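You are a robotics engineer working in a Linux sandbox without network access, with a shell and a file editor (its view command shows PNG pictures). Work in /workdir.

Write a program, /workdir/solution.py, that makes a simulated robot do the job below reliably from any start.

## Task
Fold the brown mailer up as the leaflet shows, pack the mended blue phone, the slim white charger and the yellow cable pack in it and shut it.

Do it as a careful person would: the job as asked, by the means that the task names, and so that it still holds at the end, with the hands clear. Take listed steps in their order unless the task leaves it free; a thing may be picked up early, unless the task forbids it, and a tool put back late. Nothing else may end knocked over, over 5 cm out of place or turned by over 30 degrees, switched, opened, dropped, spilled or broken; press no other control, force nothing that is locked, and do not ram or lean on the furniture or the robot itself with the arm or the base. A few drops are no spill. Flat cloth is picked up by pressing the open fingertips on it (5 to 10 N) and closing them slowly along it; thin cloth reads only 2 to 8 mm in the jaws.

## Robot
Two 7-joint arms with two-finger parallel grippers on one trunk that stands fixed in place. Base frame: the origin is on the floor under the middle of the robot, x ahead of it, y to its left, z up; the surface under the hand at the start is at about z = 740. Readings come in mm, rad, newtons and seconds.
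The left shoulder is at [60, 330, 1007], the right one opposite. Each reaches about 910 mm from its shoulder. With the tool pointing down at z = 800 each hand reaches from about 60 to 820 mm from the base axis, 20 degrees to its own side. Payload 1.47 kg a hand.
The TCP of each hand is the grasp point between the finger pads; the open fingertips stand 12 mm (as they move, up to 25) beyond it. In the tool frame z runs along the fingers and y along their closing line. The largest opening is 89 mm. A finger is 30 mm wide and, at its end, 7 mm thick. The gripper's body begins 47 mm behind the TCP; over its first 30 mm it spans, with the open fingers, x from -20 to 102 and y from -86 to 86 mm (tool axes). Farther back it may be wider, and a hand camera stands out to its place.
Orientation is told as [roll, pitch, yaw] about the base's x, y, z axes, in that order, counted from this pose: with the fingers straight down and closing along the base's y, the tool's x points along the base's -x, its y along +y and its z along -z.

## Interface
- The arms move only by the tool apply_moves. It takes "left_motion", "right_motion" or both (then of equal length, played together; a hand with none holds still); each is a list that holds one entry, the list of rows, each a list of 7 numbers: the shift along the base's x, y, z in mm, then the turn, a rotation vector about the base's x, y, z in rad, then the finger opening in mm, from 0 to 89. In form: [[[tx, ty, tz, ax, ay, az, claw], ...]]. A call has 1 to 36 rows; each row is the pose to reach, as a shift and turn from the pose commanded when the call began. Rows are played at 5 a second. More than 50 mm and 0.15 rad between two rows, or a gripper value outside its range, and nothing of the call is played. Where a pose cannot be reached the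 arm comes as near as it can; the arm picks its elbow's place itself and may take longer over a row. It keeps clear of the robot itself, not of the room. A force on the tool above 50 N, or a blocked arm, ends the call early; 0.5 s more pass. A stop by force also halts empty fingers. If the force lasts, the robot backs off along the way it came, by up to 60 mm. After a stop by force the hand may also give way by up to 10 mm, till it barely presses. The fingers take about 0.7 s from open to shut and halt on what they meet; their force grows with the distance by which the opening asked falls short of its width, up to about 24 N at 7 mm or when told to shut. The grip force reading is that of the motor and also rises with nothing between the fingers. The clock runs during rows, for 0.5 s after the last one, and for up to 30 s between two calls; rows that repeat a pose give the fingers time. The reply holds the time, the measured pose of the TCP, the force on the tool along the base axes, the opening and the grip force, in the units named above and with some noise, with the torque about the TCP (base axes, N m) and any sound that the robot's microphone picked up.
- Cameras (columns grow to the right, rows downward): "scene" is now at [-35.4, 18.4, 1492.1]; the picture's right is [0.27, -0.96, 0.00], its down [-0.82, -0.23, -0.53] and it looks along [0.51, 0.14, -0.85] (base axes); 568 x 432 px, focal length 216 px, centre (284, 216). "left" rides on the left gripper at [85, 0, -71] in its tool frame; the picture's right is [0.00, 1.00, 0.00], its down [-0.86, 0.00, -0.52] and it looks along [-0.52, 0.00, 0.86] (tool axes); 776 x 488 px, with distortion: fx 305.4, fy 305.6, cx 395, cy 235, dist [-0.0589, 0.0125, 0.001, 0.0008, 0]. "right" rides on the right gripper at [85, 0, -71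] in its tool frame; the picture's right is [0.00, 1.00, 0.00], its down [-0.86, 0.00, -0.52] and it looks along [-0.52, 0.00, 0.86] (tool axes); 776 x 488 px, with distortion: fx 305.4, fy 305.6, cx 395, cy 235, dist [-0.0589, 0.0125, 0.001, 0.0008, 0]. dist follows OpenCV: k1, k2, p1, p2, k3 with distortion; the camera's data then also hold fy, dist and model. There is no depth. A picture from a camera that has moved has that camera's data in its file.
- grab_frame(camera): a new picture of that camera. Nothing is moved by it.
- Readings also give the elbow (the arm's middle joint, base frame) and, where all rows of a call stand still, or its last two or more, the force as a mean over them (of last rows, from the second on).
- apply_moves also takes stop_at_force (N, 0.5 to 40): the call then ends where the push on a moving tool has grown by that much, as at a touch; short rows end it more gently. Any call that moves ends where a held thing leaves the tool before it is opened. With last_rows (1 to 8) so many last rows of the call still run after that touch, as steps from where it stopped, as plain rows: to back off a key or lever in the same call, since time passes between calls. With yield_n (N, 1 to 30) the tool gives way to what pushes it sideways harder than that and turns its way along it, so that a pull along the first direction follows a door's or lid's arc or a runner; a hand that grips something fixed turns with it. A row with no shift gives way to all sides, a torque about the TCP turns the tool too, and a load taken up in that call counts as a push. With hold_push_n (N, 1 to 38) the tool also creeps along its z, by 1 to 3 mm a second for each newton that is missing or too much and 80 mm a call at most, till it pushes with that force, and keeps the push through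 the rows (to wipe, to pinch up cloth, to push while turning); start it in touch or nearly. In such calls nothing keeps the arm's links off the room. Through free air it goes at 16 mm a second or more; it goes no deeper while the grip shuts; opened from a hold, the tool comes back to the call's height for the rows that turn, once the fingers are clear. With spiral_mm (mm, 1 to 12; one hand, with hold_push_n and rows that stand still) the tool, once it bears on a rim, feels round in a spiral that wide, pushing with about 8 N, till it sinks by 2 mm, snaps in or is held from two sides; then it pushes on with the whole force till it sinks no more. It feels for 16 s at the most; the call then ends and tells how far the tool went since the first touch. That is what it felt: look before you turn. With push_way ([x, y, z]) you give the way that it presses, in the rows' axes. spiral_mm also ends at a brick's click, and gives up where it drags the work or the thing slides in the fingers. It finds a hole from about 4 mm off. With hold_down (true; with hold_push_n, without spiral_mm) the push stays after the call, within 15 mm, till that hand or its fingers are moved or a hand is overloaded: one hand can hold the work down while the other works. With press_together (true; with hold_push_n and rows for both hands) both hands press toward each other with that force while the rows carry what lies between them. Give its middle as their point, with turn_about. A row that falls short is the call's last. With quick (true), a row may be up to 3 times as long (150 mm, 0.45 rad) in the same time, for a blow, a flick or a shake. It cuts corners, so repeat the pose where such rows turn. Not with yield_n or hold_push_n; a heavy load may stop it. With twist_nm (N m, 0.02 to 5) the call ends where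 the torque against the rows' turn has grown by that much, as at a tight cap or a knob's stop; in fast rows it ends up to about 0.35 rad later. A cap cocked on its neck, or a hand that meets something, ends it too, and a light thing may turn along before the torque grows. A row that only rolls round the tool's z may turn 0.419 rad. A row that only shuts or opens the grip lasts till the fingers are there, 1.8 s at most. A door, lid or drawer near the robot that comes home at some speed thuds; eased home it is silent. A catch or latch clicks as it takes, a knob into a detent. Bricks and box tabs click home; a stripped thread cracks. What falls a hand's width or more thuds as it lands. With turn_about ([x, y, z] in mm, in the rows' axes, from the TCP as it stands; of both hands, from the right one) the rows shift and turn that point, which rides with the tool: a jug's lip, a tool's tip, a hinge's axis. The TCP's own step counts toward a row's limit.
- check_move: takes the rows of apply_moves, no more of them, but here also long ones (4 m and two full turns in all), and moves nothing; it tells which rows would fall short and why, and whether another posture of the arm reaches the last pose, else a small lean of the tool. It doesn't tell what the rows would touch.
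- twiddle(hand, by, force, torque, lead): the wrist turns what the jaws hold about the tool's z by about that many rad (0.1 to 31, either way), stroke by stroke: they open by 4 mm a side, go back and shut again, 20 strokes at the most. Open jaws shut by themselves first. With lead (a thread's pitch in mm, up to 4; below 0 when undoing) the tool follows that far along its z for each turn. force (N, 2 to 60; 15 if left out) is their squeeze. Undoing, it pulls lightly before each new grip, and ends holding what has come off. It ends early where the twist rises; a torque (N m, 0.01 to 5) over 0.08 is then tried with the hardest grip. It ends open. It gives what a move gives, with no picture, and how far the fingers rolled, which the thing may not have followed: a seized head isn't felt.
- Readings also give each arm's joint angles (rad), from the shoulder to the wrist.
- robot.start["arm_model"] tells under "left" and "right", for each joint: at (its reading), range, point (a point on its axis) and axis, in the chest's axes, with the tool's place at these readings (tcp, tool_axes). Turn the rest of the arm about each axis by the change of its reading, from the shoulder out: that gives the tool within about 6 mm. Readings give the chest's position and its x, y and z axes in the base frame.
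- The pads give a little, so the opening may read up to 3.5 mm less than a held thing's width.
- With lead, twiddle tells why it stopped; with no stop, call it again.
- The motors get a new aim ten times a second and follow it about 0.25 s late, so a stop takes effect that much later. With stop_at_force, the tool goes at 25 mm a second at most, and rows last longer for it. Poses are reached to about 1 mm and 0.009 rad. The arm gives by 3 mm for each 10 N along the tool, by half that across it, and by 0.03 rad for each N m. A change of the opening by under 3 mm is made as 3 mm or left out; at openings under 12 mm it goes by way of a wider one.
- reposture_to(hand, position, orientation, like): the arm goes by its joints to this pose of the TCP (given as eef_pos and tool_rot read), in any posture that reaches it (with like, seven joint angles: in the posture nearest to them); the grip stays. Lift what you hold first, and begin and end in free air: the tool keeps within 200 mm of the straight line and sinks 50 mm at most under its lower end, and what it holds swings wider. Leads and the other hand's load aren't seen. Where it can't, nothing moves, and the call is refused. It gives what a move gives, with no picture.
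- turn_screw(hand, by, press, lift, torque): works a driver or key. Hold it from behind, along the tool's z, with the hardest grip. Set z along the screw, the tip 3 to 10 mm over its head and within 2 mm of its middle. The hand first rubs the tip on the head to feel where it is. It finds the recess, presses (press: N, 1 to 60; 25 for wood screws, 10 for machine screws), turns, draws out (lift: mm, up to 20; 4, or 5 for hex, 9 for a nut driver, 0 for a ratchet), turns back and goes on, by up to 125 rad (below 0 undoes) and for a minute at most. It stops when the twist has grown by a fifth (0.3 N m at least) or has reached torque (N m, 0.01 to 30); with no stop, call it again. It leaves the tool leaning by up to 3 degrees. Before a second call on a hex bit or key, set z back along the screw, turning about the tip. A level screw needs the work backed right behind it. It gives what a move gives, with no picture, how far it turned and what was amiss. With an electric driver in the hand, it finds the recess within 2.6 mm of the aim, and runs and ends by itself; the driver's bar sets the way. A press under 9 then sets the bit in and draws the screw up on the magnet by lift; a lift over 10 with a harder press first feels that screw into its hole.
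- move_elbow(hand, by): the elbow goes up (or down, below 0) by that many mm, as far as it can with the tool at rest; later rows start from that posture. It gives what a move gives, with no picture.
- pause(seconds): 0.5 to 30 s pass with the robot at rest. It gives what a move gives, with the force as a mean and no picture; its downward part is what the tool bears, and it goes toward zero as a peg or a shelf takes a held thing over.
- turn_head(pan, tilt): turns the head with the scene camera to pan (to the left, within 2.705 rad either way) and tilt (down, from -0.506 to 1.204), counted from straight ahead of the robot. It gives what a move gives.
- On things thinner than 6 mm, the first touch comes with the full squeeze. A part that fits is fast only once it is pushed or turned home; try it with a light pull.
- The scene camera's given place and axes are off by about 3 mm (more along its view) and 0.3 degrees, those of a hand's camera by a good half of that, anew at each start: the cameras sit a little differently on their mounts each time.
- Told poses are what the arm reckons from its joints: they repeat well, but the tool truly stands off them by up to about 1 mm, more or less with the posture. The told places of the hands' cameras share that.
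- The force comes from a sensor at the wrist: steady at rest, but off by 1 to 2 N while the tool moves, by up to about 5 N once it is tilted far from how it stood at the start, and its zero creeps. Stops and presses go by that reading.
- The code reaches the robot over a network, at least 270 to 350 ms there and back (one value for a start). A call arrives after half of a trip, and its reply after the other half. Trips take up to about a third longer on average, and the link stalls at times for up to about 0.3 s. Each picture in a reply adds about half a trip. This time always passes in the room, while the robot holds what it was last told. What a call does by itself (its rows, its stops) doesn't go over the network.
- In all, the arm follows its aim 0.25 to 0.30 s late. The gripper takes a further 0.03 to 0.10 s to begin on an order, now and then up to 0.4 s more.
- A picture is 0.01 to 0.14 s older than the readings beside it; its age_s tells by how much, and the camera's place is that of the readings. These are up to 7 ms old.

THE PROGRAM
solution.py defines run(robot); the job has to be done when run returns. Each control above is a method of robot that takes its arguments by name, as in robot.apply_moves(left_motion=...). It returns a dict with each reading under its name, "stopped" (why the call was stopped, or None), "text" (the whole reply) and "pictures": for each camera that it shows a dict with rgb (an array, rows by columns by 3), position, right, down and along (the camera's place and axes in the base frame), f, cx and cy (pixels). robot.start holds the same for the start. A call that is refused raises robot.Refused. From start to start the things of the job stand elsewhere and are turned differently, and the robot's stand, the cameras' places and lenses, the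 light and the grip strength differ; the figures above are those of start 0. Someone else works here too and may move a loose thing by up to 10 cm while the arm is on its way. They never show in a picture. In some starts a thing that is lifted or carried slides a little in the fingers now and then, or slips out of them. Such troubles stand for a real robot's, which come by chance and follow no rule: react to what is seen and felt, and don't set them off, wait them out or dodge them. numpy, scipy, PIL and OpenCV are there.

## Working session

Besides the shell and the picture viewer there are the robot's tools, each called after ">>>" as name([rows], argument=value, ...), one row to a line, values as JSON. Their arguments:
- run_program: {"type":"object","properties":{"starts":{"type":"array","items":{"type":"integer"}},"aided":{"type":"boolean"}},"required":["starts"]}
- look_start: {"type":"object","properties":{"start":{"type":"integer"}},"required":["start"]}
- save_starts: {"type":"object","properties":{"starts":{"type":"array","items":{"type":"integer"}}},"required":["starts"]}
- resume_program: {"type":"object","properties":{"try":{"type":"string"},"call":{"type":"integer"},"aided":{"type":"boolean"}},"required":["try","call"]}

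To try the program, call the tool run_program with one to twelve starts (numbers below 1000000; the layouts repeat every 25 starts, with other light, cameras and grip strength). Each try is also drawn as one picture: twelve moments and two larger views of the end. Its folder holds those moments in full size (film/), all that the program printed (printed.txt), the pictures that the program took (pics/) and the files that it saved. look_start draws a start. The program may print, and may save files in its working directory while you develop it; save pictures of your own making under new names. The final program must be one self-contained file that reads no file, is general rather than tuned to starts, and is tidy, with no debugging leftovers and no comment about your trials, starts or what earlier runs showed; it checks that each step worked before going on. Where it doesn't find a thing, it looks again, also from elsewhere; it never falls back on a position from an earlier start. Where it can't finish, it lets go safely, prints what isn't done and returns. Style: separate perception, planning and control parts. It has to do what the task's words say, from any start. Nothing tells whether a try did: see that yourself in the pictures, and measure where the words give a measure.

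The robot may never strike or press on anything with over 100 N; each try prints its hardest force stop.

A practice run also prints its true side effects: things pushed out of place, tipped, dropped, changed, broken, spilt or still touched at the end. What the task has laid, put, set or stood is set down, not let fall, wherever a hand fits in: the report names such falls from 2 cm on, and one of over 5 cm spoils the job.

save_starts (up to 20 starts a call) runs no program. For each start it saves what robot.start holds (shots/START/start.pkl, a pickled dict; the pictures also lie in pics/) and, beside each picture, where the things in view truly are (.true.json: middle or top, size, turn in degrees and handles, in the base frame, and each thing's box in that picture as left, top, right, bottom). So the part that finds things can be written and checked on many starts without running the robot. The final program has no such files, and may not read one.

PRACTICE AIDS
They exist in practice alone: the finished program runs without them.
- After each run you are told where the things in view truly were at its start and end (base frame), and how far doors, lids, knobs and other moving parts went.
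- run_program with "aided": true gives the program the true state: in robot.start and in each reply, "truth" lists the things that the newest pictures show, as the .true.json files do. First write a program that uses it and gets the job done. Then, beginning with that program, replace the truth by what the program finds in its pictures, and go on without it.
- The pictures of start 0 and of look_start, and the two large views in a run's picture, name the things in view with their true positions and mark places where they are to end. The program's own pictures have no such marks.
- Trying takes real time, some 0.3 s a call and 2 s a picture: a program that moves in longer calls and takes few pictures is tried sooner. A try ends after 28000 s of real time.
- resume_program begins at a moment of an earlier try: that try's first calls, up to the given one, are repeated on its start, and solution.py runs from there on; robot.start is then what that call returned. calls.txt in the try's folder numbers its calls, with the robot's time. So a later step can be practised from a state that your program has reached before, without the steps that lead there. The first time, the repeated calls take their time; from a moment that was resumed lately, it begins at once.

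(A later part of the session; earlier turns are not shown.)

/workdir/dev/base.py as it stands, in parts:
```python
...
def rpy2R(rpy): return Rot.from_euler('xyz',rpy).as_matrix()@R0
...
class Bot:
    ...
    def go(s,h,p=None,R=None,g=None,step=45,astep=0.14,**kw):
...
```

```bash
cd /workdir/runs/003_start0; ls . pics film; head -30 calls.txt; head -60 printed.txt
```

```text
.:
calls.txt
film
film.png
pics
printed.txt
solution.py

film:
00_0s.png
01_6s.png
02_6s.png
03_11s.png
04_11s.png
05_18s.png
06_18s.png
07_24s.png
08_24s.png
09_28s.png
10_28s.png
11_28s.png

pics:
000_left.json
000_left.png
000_right.json
000_right.png
000_scene.json
000_scene.png
003_left.json
003_left.png
006_left.json
006_left.png
008_left.json
008_left.png
010_left.json
010_left.png
013_left.json
013_left.png
015_left.json
015_left.png
018_left.json
018_left.png
020_left.json
020_left.png
023_left.json
023_left.png
025_left.json
025_left.png
026_scene.json
026_scene.png
1 2.1 s apply_moves
2 3.9 s apply_moves
3 4.2 s grab_frame
4 5.6 s apply_moves
5 6.0 s grab_frame
6 7.4 s apply_moves
7 7.7 s grab_frame
8 9.3 s apply_moves
9 9.7 s grab_frame
10 11.3 s apply_moves
11 11.6 s grab_frame
12 15.4 s apply_moves
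13 15.8 s grab_frame
14 18.1 s apply_moves
15 18.5 s grab_frame
16 21.1 s apply_moves
17 21.4 s grab_frame
18 24.2 s apply_moves
19 24.5 s grab_frame
20 26.6 s apply_moves
21 26.9 s grab_frame
22 27.6 s grab_frame
t: 2.1
left_eef_pos: [480.1, 253.3, 988.0]
left_tool_rot: [0.0, 0.0, 0.0]
left_contact_force: [0.0, -0.1, -0.2]
left_ft_torque: [0.01, 0.01, -0.01]
left_finger_gap: 88.7
left_grasp_force: 0.1
left_joint angles: [1.312, -0.319, -1.026, 2.138, -0.293, 1.189, -2.719]
left_elbow: [87.0, 404.9, 1294.2]
right_eef_pos: [399.9, -301.3, 1050.1]
right_tool_rot: [0.002, 0.0, 0.0]
right_contact_force: [0.1, 0.2, 0.3]
right_ft_torque: [-0.03, 0.02, 0.0]
right_finger_gap: 88.7
right_grasp_force: 0.1
right_joint angles: [0.307, -0.48, -0.178, 2.25, -0.082, 1.365, -2.976]
right_elbow: [-23.1, -365.9, 1291.1]
right joints allow a turn about the tool's z of: [6.283, -0.175]
chest position: [-0.1, -0.2, 1006.8]
chest axes: [[1.0, -0.0001, 0.0], [0.0001, 1.0, 0.0], [0.0, 0.0, 1.0]]
head pan, tilt: [0.269, 1.009]
dict_keys([])
t: 3.9
left_eef_pos: [520.1, 160.0, 1000.1]
left_tool_rot: [-0.002, -0.496, 0.005]
left_contact_force: [0.6, 0.3, -0.5]
left_ft_torque: [-0.04, 0.07, -0.03]
left_finger_gap: 88.7
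left_grasp_force: 0.1
left_joint angles: [1.19, -0.312, -0.737, 2.334, -0.677, 0.682, -2.25]
left_elbow: [72.9, 392.0, 1298.0]
right_eef_pos: [399.5, -300.3, 1050.2]
right_tool_rot: [0.0, 0.0, 0.0]
right_contact_force: [0.0, 0.1, 0.0]
right_ft_torque: [-0.02, 0.01, 0.0]
right_finger_gap: 88.7
right_grasp_force: 0.0
right_joint angles: [0.309, -0.48, -0.176, 2.25, -0.082, 1.367, -2.972]
right_elbow: [-23.1, -365.9, 1291.1]
left joints allow a turn about the tool's z of: [1.047, -5.585]
chest position: [-0.1, -0.2, 1006.8]
chest axes: [[1.0, 0.0, 0.0], [0.0, 1.0, 0.0], [0.0, 0.0, 1.0]]
head pan, tilt: [0.269, 1.009]
taken
t: 5.6
left_eef_pos: [599.9, 160.3, 1000.5]
left_tool_rot: [0.005, -0.696, -0.001]
left_contact_force: [0.2, 0.9, -0.6]
left_ft_torque: [-0.09, -0.02, -0.1]
left_finger_gap: 88.7
left_grasp_force: 0.1
left_joint angles: [1.133, -0.052, -0.812, 2.239, -0.749, 0.354, -2.199]
left_elbow: [103.0, 326.9, 1301.1]
right_eef_pos: [399.4, -300.0, 1050.2]
right_tool_rot: [0.0, 0.0, 0.0]
right_contact_force: [0.1, 0.1, 0.0]
right_ft_torque: [-0.01, 0.03, 0.0]
right_finger_gap: 88.7
right_grasp_force: 0.0
right_joint angles: [0.309, -0.482, -0.176, 2.25, -0.082, 1.367, -2.972]
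```

```bash
cd /workdir/runs/003_start0/pics; python3 - <<'E'
from PIL import Image
W=Image.new('RGB',(776*2,488*2))
for i,n in enumerate(['003','006','008','013']):
    W.paste(Image.open(f'{n}_left.png').rotate(180),((i%2)*776,(i//2)*488))
W.save('/tmp/m.png')
W=Image.new('RGB',(776*2,488*2))
for i,n in enumerate(['015','018','020','025']):
    W.paste(Image.open(f'{n}_left.png').rotate(180),((i%2)*776,(i//2)*488))
W.save('/tmp/m2.png')
E
```

```text
(no output)
```

View /tmp/m.png

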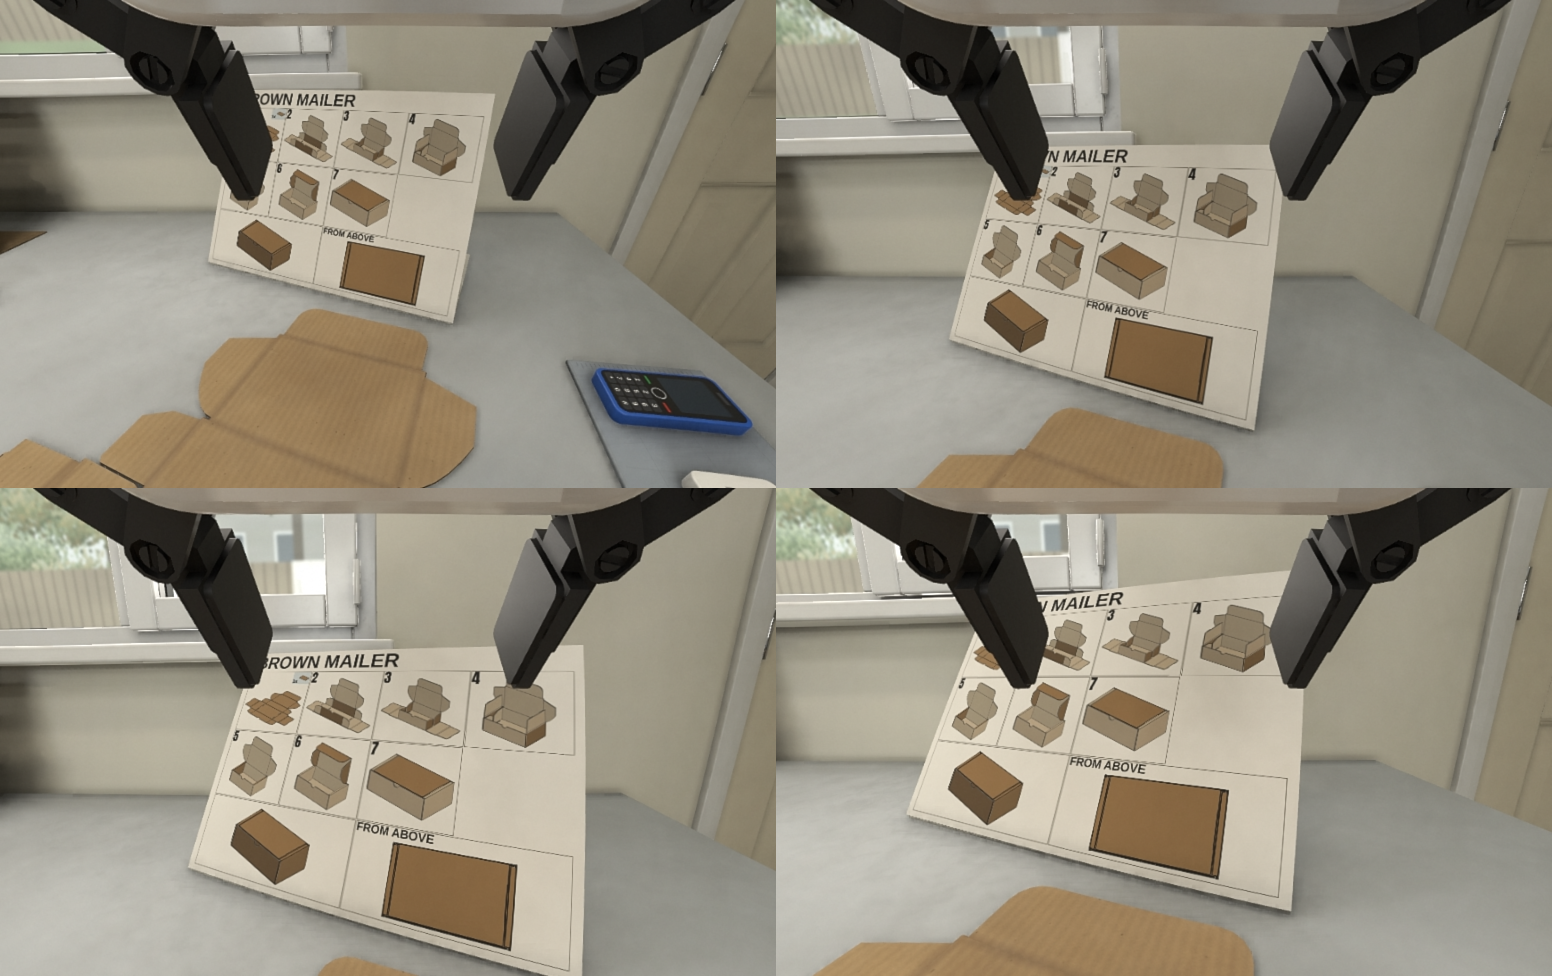

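View /tmp/m2.png

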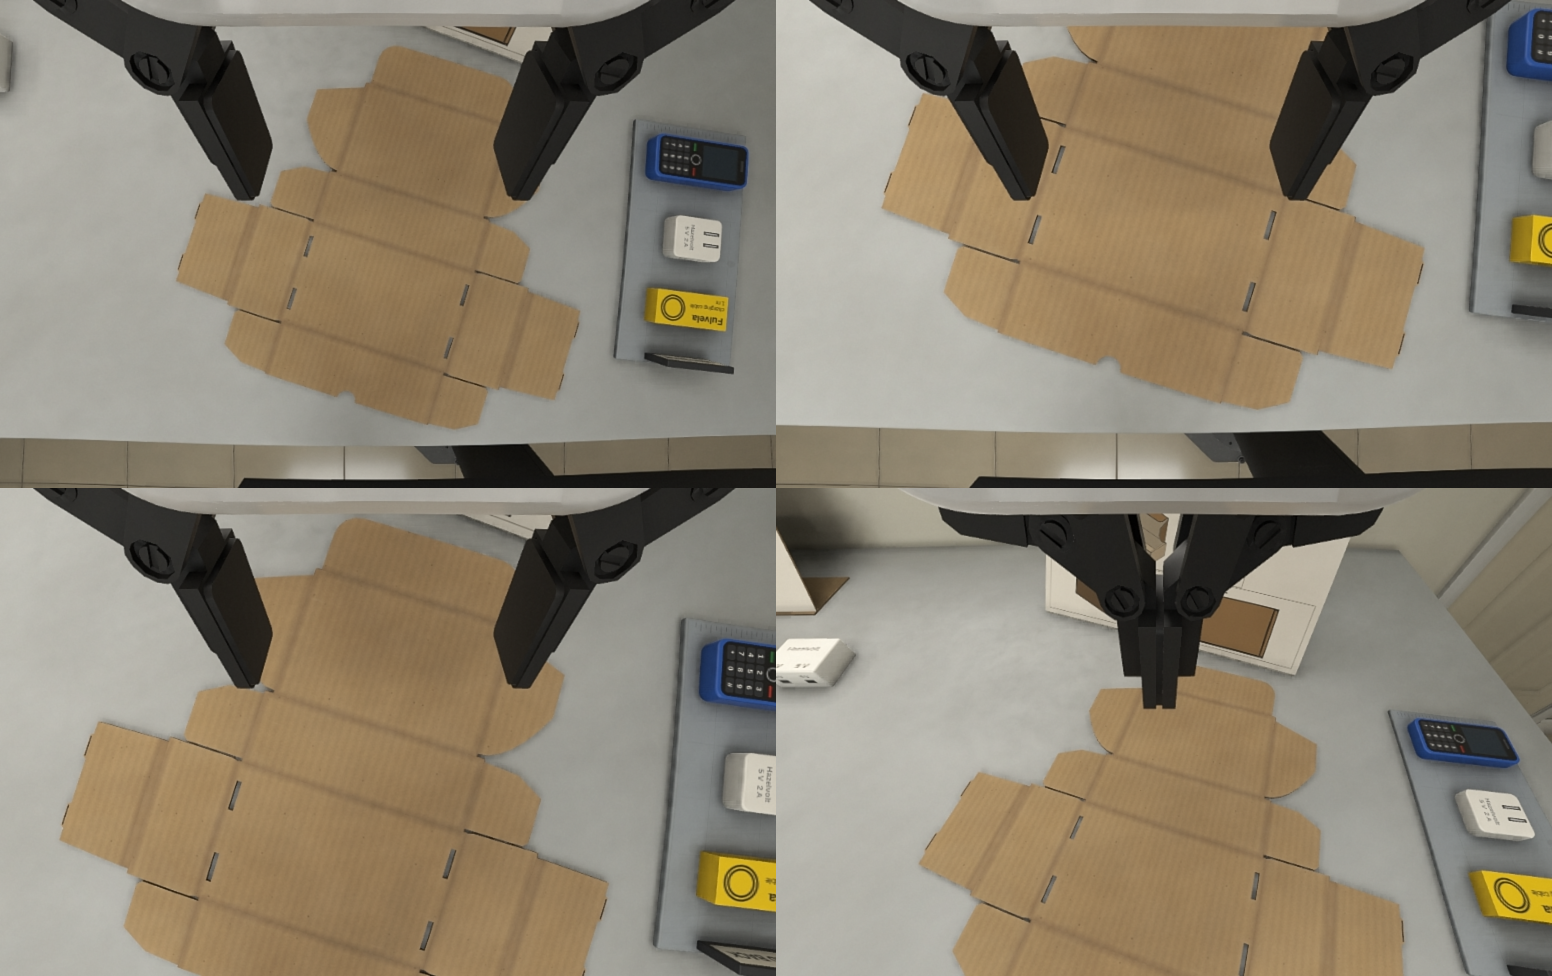

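```bash
cd /workdir; cat dev/base.py > solution.py; cat >> solution.py <<'E'
def run(robot):
    b=Bot(robot)
    r=b.go('right',[400,-300,1050])
    for p,rpy in [([600,200,1000],[0,-0.5,-0.3]),([735,250,975],[0,-0.6,-0.3]),([715,180,975],[0,-0.6,-0.3]),([695,110,975],[0,-0.6,-0.3]),([690,200,920],[0,-0.6,-0.3]),([670,140,920],[0,-0.6,-0.3])]:
        r=b.go('left',p,rpy2R(rpy),stop_at_force=5) if 0 else b.go('left',p,rpy2R(rpy)); print(r['left_contact_force'],r['stopped'])
        r=robot.grab_frame(camera='left')
    r=b.go('left',[480,270,1000],rpy2R([0,0,0]),0)
    r=b.go('right',[480,0,1000],rpy2R([0,-0.6,1.3]))
    for g in (0,20,45,89):
        b.go('left',g=g); b.go('left',g=g)
        r=robot.grab_frame(camera='right'); r=robot.grab_frame(camera='left')
    b.go('left',R=rpy2R([0,0,-1.57]),g=0)
    for g in (0,20,45,89):
        b.go('left',g=g); b.go('left',g=g)
        r=robot.grab_frame(camera='right'); print(r['text'])
E
```

```text
(no output)
```

>>> run_program(starts=[0])

```text
start 0: the program ran to its end; ended at 50 s after 44 calls; force stops 0; side effects: none; picture: runs/004_start0/film.png
truly, at the start (base frame, mm): brown mailer middle [423.0, 274.0, 741.0], turned -108.0 degrees; mended blue phone middle [585.0, -119.0, 754.0], turned 172.0 degrees; brown mailer inside top [427.0, 273.0, 743.0], turned -108.0 degrees; slim white charger middle [491.0, -106.0, 754.0], turned 172.0 degrees; yellow cable pack middle [406.0, -95.0, 754.0], turned 82.0 degrees; small job board middle [486.0, -106.0, 759.0], turned 82.0 degrees; brown mailer back wall middle [513.0, 246.0, 741.0], turned to -0.0 degrees (shut 90.0, open 0.0); brown mailer lid middle [601.0, 218.0, 741.0], turned to -0.0 degrees (shut 90.0, open 0.0); brown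 mailer right back ear middle [474.0, 125.0, 741.0], turned to 0.0 degrees (shut 90.0, open 0.0); brown mailer left back ear middle [550.0, 368.0, 741.0], turned to 0.0 degrees (shut 90.0, open 0.0); brown mailer right outer wall middle [383.0, 144.0, 741.0], turned to 0.0 degrees (shut 90.0, open 0.0); brown mailer left outer wall middle [464.0, 404.0, 741.0], turned to 0.0 degrees (shut 90.0, open 0.0); brown mailer front wall middle [334.0, 302.0, 741.0], turned to 0.0 degrees (shut 90.0, open 0.0); brown mailer right inner wall middle [361.0, 77.0, 741.0], turned to 0.0 degrees (shut 90.0, open 0.0); brown mailer right lid wing middle [567.0, 107.0, 741.0], turned to 0.0 degrees (shut 90.0, open 0.0); brown mailer left lid wing middle [637.0, 329.0, 741.0], turned to 0.0 degrees (shut 90.0, open 0.0)
truly, at the end (base frame, mm): brown mailer middle [423.0, 274.0, 741.0], turned -108.0 degrees; mended blue phone middle [585.0, -119.0, 754.0], turned 172.0 degrees; brown mailer inside top [427.0, 273.0, 743.0], turned -108.0 degrees; slim white charger middle [491.0, -106.0, 754.0], turned 172.0 degrees; yellow cable pack middle [406.0, -95.0, 754.0], turned 82.0 degrees; brown mailer back wall middle [513.0, 246.0, 741.0], turned to -0.0 degrees (shut 90.0, open 0.0); small job board middle [486.0, -106.0, 759.0], turned 82.0 degrees; brown mailer left back ear middle [550.0, 368.0, 741.0], turned to 0.0 degrees (shut 90.0, open 0.0); brown mailer right back ear middle [474.0, 125.0, 741.0], turned to 0.0 degrees (shut 90.0, open 0.0); brown mailer lid middle [601.0, 218.0, 741.0], turned to -0.0 degrees (shut 90.0, open 0.0); brown mailer left outer wall middle [464.0, 404.0, 741.0], turned to 0.0 degrees (shut 90.0, open 0.0); brown mailer right lid wing middle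 [567.0, 107.0, 741.0], turned to 0.0 degrees (shut 90.0, open 0.0); brown mailer right inner wall middle [361.0, 77.0, 741.0], turned to 0.0 degrees (shut 90.0, open 0.0); brown mailer front wall middle [334.0, 302.0, 741.0], turned to 0.0 degrees (shut 90.0, open 0.0); brown mailer right outer wall middle [383.0, 144.0, 741.0], turned to 0.0 degrees (shut 90.0, open 0.0); brown mailer right wall top middle [372.0, 110.0, 741.0], turned to 0.0 degrees (shut 90.0, open 0.0)
truly, parts that move: brown mailer back wall turns from 90 (shut) to 0 (open) degrees: -0 at the start, -0 to -0 on the way, -0 at the end; brown mailer lid turns from 90 (shut) to 0 (open) degrees: -0 at the start, -0 to -0 on the way, -0 at the end; brown mailer right back ear turns from 90 (shut) to 0 (open) degrees: 0 at the start, 0 to 0 on the way, 0 at the end; brown mailer left back ear turns from 90 (shut) to 0 (open) degrees: 0 at the start, 0 to 0 on the way, 0 at the end; brown mailer right outer wall turns from 90 (shut) to 0 (open) degrees: 0 at the start, 0 to 0 on the way, 0 at the end; brown mailer left outer wall turns from 90 (shut) to 0 (open) degrees: 0 at the start, 0 to 0 on the way, 0 at the end; brown mailer front wall turns from 90 (shut) to 0 (open) degrees: 0 at the start, 0 to 0 on the way, 0 at the end; brown mailer right inner wall turns from 90 (shut) to 0 (open) degrees: 0 at the start, 0 to 0 on the way, 0 at the end
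[-0.1, 0.4, -0.1] None
[0.3, 0.2, -0.5] None
[0.1, 0.4, -0.3] None
[0.0, 0.1, -0.2] None
[0.2, 1.1, -0.5] None
[-0.1, 0.0, -0.3] None
taken
taken
taken
taken
```

```bash
cd /workdir/runs/004_start0/pics; ls *.png; cat > /workdir/dev/mont.py <<'E'
import sys
from PIL import Image
out=sys.argv[1]; cols=int(sys.argv[2]); sc=float(sys.argv[3]); fs=sys.argv[4:]
ims=[]
for f in fs:
    im=Image.open(f).convert('RGB')
    if f.endswith('_left.png') or f.endswith('_right.png'): im=im.rotate(180)
    ims.append(im.resize((int(im.width*sc),int(im.height*sc)),Image.LANCZOS))
w=max(i.width for i in ims);h=max(i.height for i in ims)
W=Image.new('RGB',(w*cols,h*((len(ims)+cols-1)//cols)))
from PIL import ImageDraw
for i,im in enumerate(ims):
    ImageDraw.Draw(im).text((3,3),fs[i].split('/')[-1],fill=(255,255,0))
    W.paste(im,((i%cols)*w,(i//cols)*h))
W.save(out)
E
python3 /workdir/dev/mont.py /tmp/m.png 2 1 $(ls *_left.png | sed -n 3,6p)
```

```text
000_left.png
000_right.png
000_scene.png
003_left.png
006_left.png
008_left.png
010_left.png
013_left.png
015_left.png
022_right.png
023_left.png
026_right.png
027_left.png
031_right.png
032_left.png
035_right.png
036_left.png
042_right.png
045_right.png
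049_right.png
052_right.png
```

View /tmp/m.png

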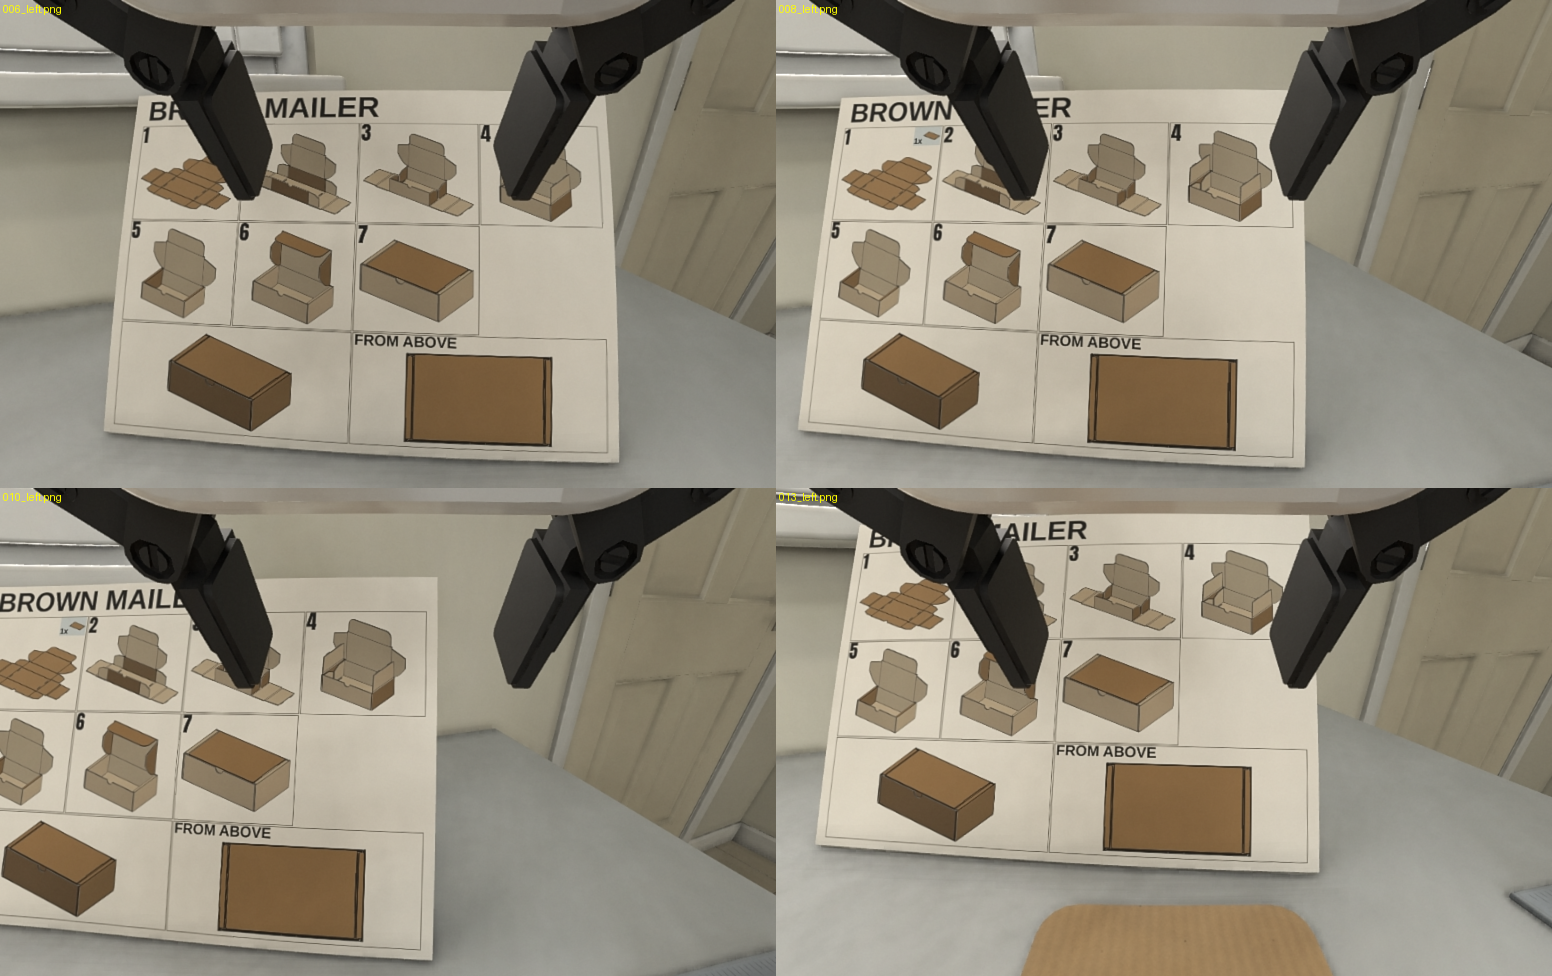

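```bash
cd /workdir/runs/004_start0/pics; python3 - <<'E'
from PIL import Image
a=Image.open('006_left.png').rotate(180); b=Image.open('008_left.png').rotate(180); c=Image.open('010_left.png').rotate(180)
W=Image.new('RGB',(1600,1000),'white')
cr=[(c,(80,130,185,230)),(a,(355,122,480,222)),(b,(390,122,510,226)),(b,(50,222,160,322)),(a,(235,222,355,328)),(a,(355,222,480,332))]
for i,(im,bx) in enumerate(cr):
    W.paste(im.crop(bx).resize((530,490),Image.BICUBIC),((i%3)*533,(i//3)*500))
W.save('/tmp/m.png')
E
python3 /workdir/dev/mont.py /tmp/m2.png 2 1 022_right.png 035_right.png 042_right.png 052_right.png
```

```text
(no output)
```

View /tmp/m.png

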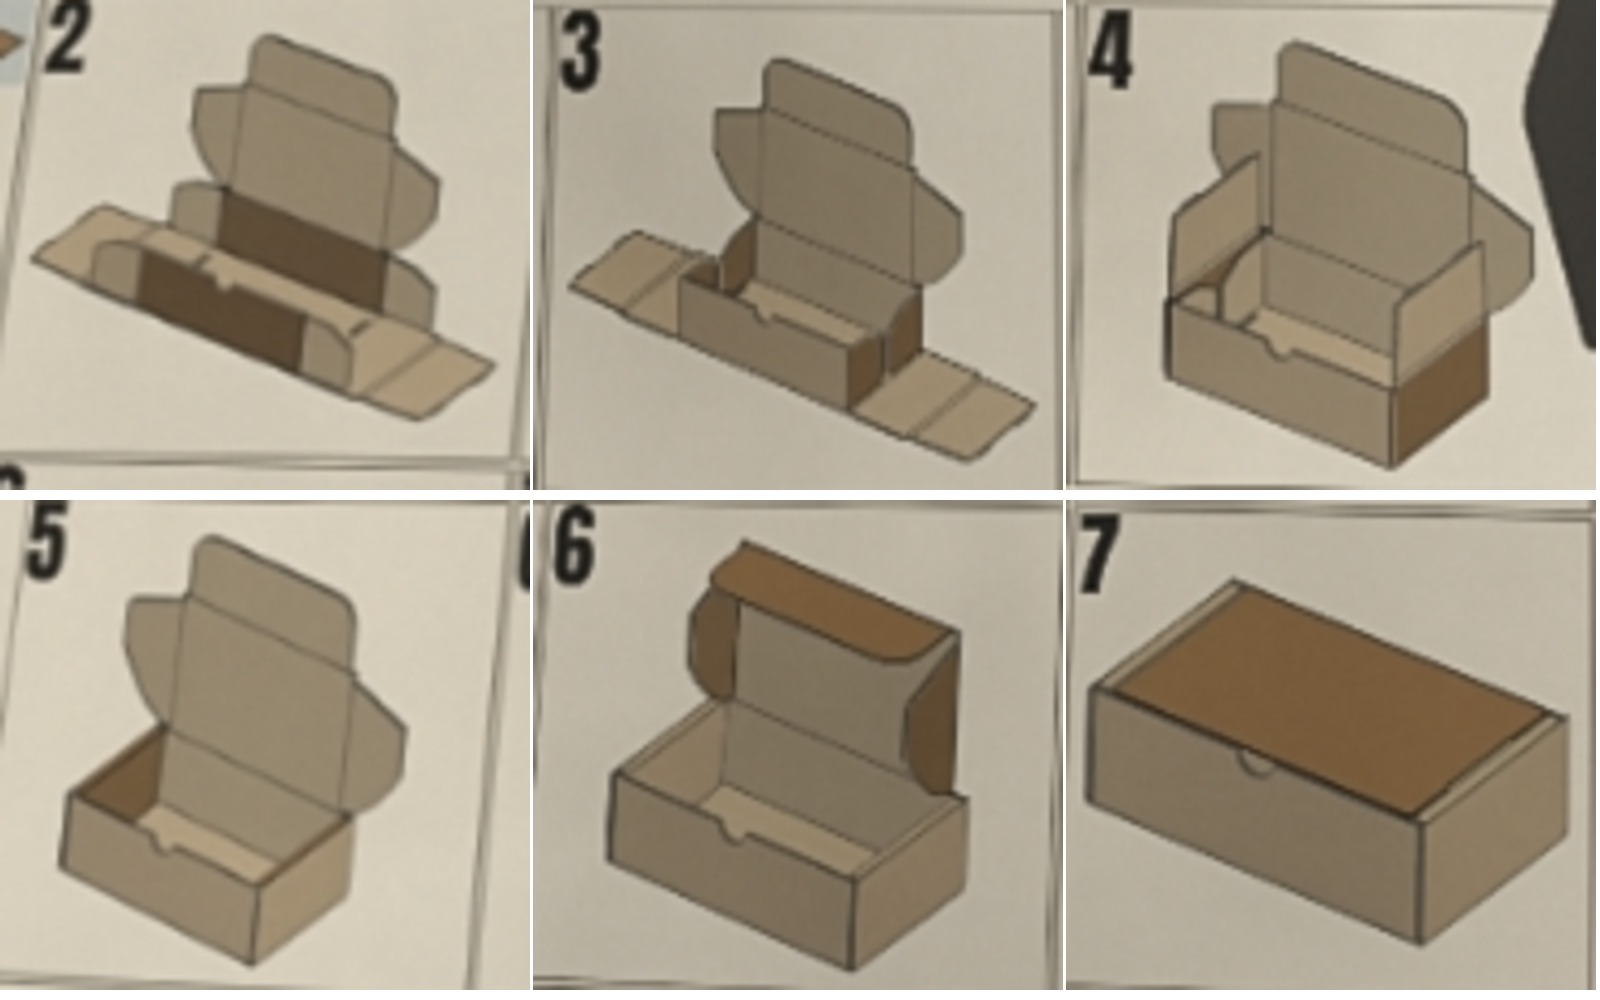

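View /tmp/m2.png

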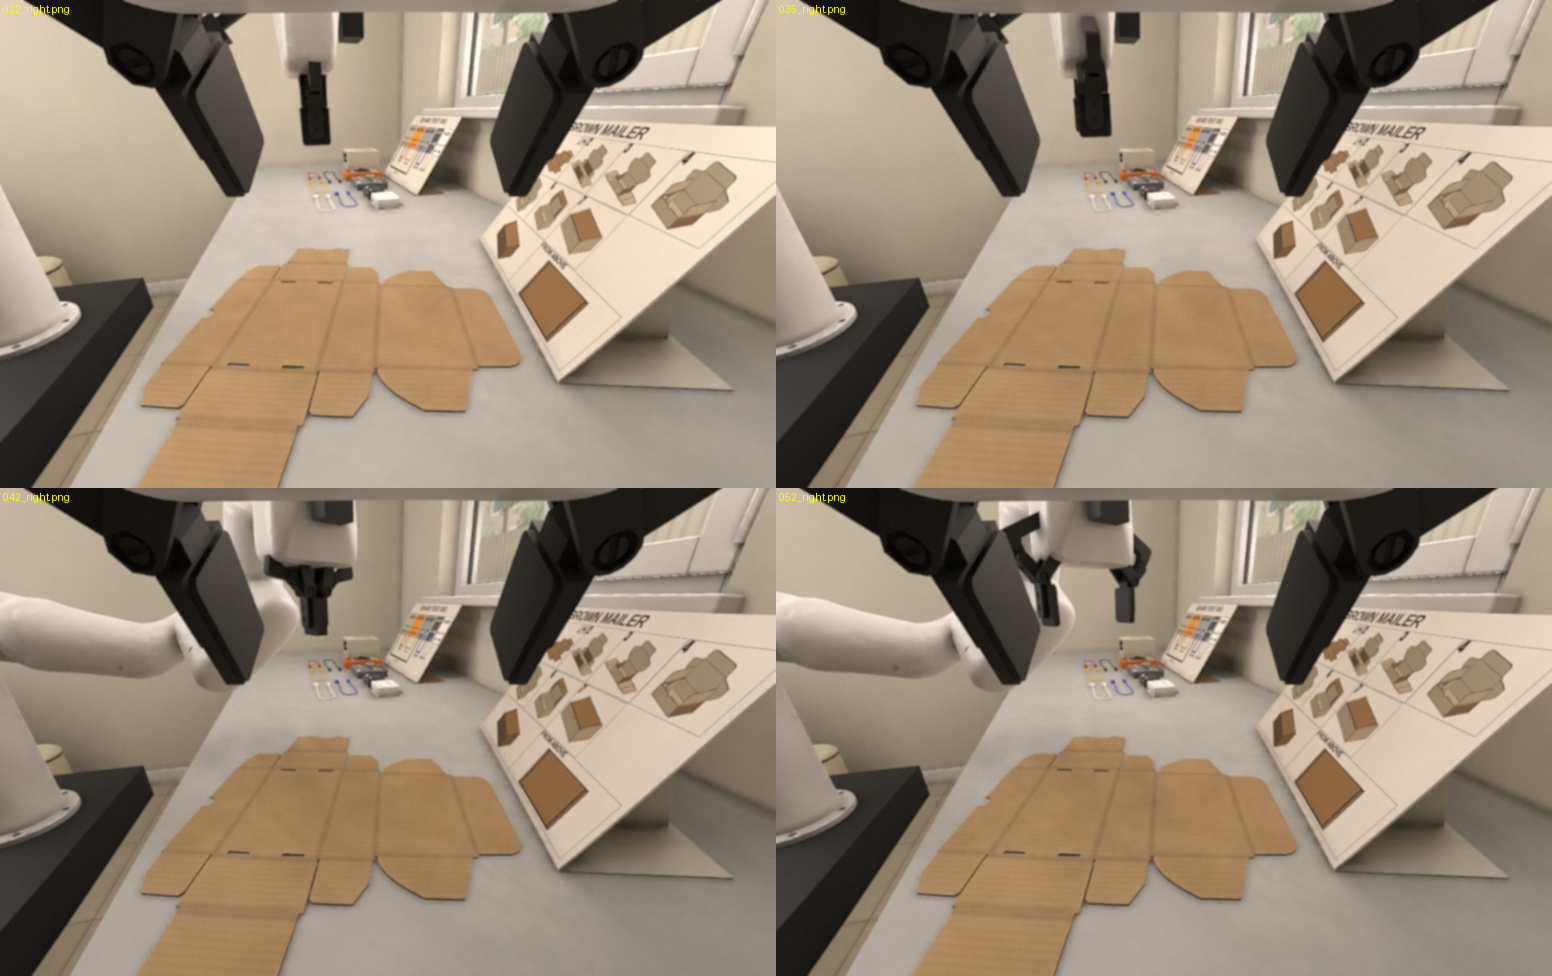

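```bash
cd /workdir; cat > /tmp/a.py <<'E'
import json,pickle,numpy as np,collections
acc=collections.defaultdict(list)
for s in range(25):
    th={}
    for c in ('scene','left','right'):
        for t in json.load(open(f'shots/{s}/pics/000_{c}.true.json'))['things']: th[t['name']]=t
    for c in ('scene','left','right'):
      try:
        for t in json.load(open(f'shots/{s+25}/pics/000_{c}.true.json'))['things']: th[t['name']]=t
      except: pass
    m=th['brown mailer']; c=np.array(m['centre'][:2]); a=np.radians(m['yaw']+90)
    b=np.array(th['brown mailer back wall']['centre'][:2])-np.array(th['brown mailer front wall']['centre'][:2])
    a=np.arctan2(b[1],b[0])
    R=np.array([[np.cos(a),np.sin(a)],[-np.sin(a),np.cos(a)]])
    for k,t in th.items():
        if k.startswith('brown'):
            for f in ('centre','pivot','top'):
                if f in t: acc[k,f].append([*(R@(np.array(t[f][:2])-c)),t[f][2]])
            if 'handles' in t: acc[k,'handle'].append([*(R@(np.array(t['handles'][0][:2])-c)),t['handles'][0][2]])
            if 'axis' in t: acc[k,'axis'].append([*(R@(np.array(t['axis'][:2]))),t['shut_open'][0]])
        else: acc[k,'x'].append([0,0,0])
for k in sorted(acc): print(k,len(acc[k]),np.mean(acc[k],0).round(1),np.std(acc[k],0).round(1))
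E
python3 /tmp/a.py
cat > dev/rect.py <<'E'
import cv2,json,numpy as np
def load(p):
    c=json.load(open(p+'.json')); c['rgb']=cv2.imread(p+'.png')[:,:,::-1].copy(); return c
def proj(c,P):
    d=np.asarray(P,float)-np.array(c['position'])
    z=d@np.array(c['along']); x=d@np.array(c['right'])/z; y=d@np.array(c['down'])/z
    if c.get('dist') is not None:
        k1,k2,p1,p2,k3=c['dist']; r2=x*x+y*y; k=1+k1*r2+k2*r2*r2+k3*r2**3
        x,y=x*k+2*p1*x*y+p2*(r2+2*x*x), y*k+p1*(r2+2*y*y)+2*p2*x*y
    return np.stack([c['f']*x+c['cx'],c.get('fy',c['f'])*y+c['cy']],-1)
def rect(c,o,a,u0,u1,v0,v1,z,s):
    U,V=np.meshgrid(np.arange(u1,u0,-1/s),np.arange(v1,v0,-1/s),indexing='ij')
    P=np.stack([o[0]+U*np.cos(a)-V*np.sin(a),o[1]+U*np.sin(a)+V*np.cos(a),np.full_like(U,z)],-1)
    m=proj(c,P).astype(np.float32)
    return cv2.remap(c['rgb'],m[...,0],m[...,1],cv2.INTER_CUBIC)
E
python3 - <<'E'
import sys; sys.path.insert(0,'/workdir/dev')
from rect import *
c=load('/workdir/runs/003_start0/pics/015_left')
s=3
im=rect(c,(423.3,274.2),np.radians(-17.5),-150,310,-260,260,743,s)
for u in range(-140,310,20):
    cv2.line(im,(0,(310-u)*s),(12,(310-u)*s),(255,0,0),1); cv2.putText(im,str(u),(14,(310-u)*s+4),0,0.4,(255,0,0))
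for v in range(-260,260,20):
    cv2.line(im,((260-v)*s,0),((260-v)*s,12),(255,0,0),1); cv2.putText(im,str(v),((260-v)*s-10,24),0,0.4,(255,0,0))
cv2.imwrite('/tmp/m.png',im[:,:,::-1])
E
```

```text
Traceback (most recent call last):
  File "/tmp/a.py", line 12, in <module>
    b=np.array(th['brown mailer back wall']['centre'][:2])-np.array(th['brown mailer front wall']['centre'][:2])
               ~~^^^^^^^^^^^^^^^^^^^^^^^^^^
KeyError: 'brown mailer back wall'
```

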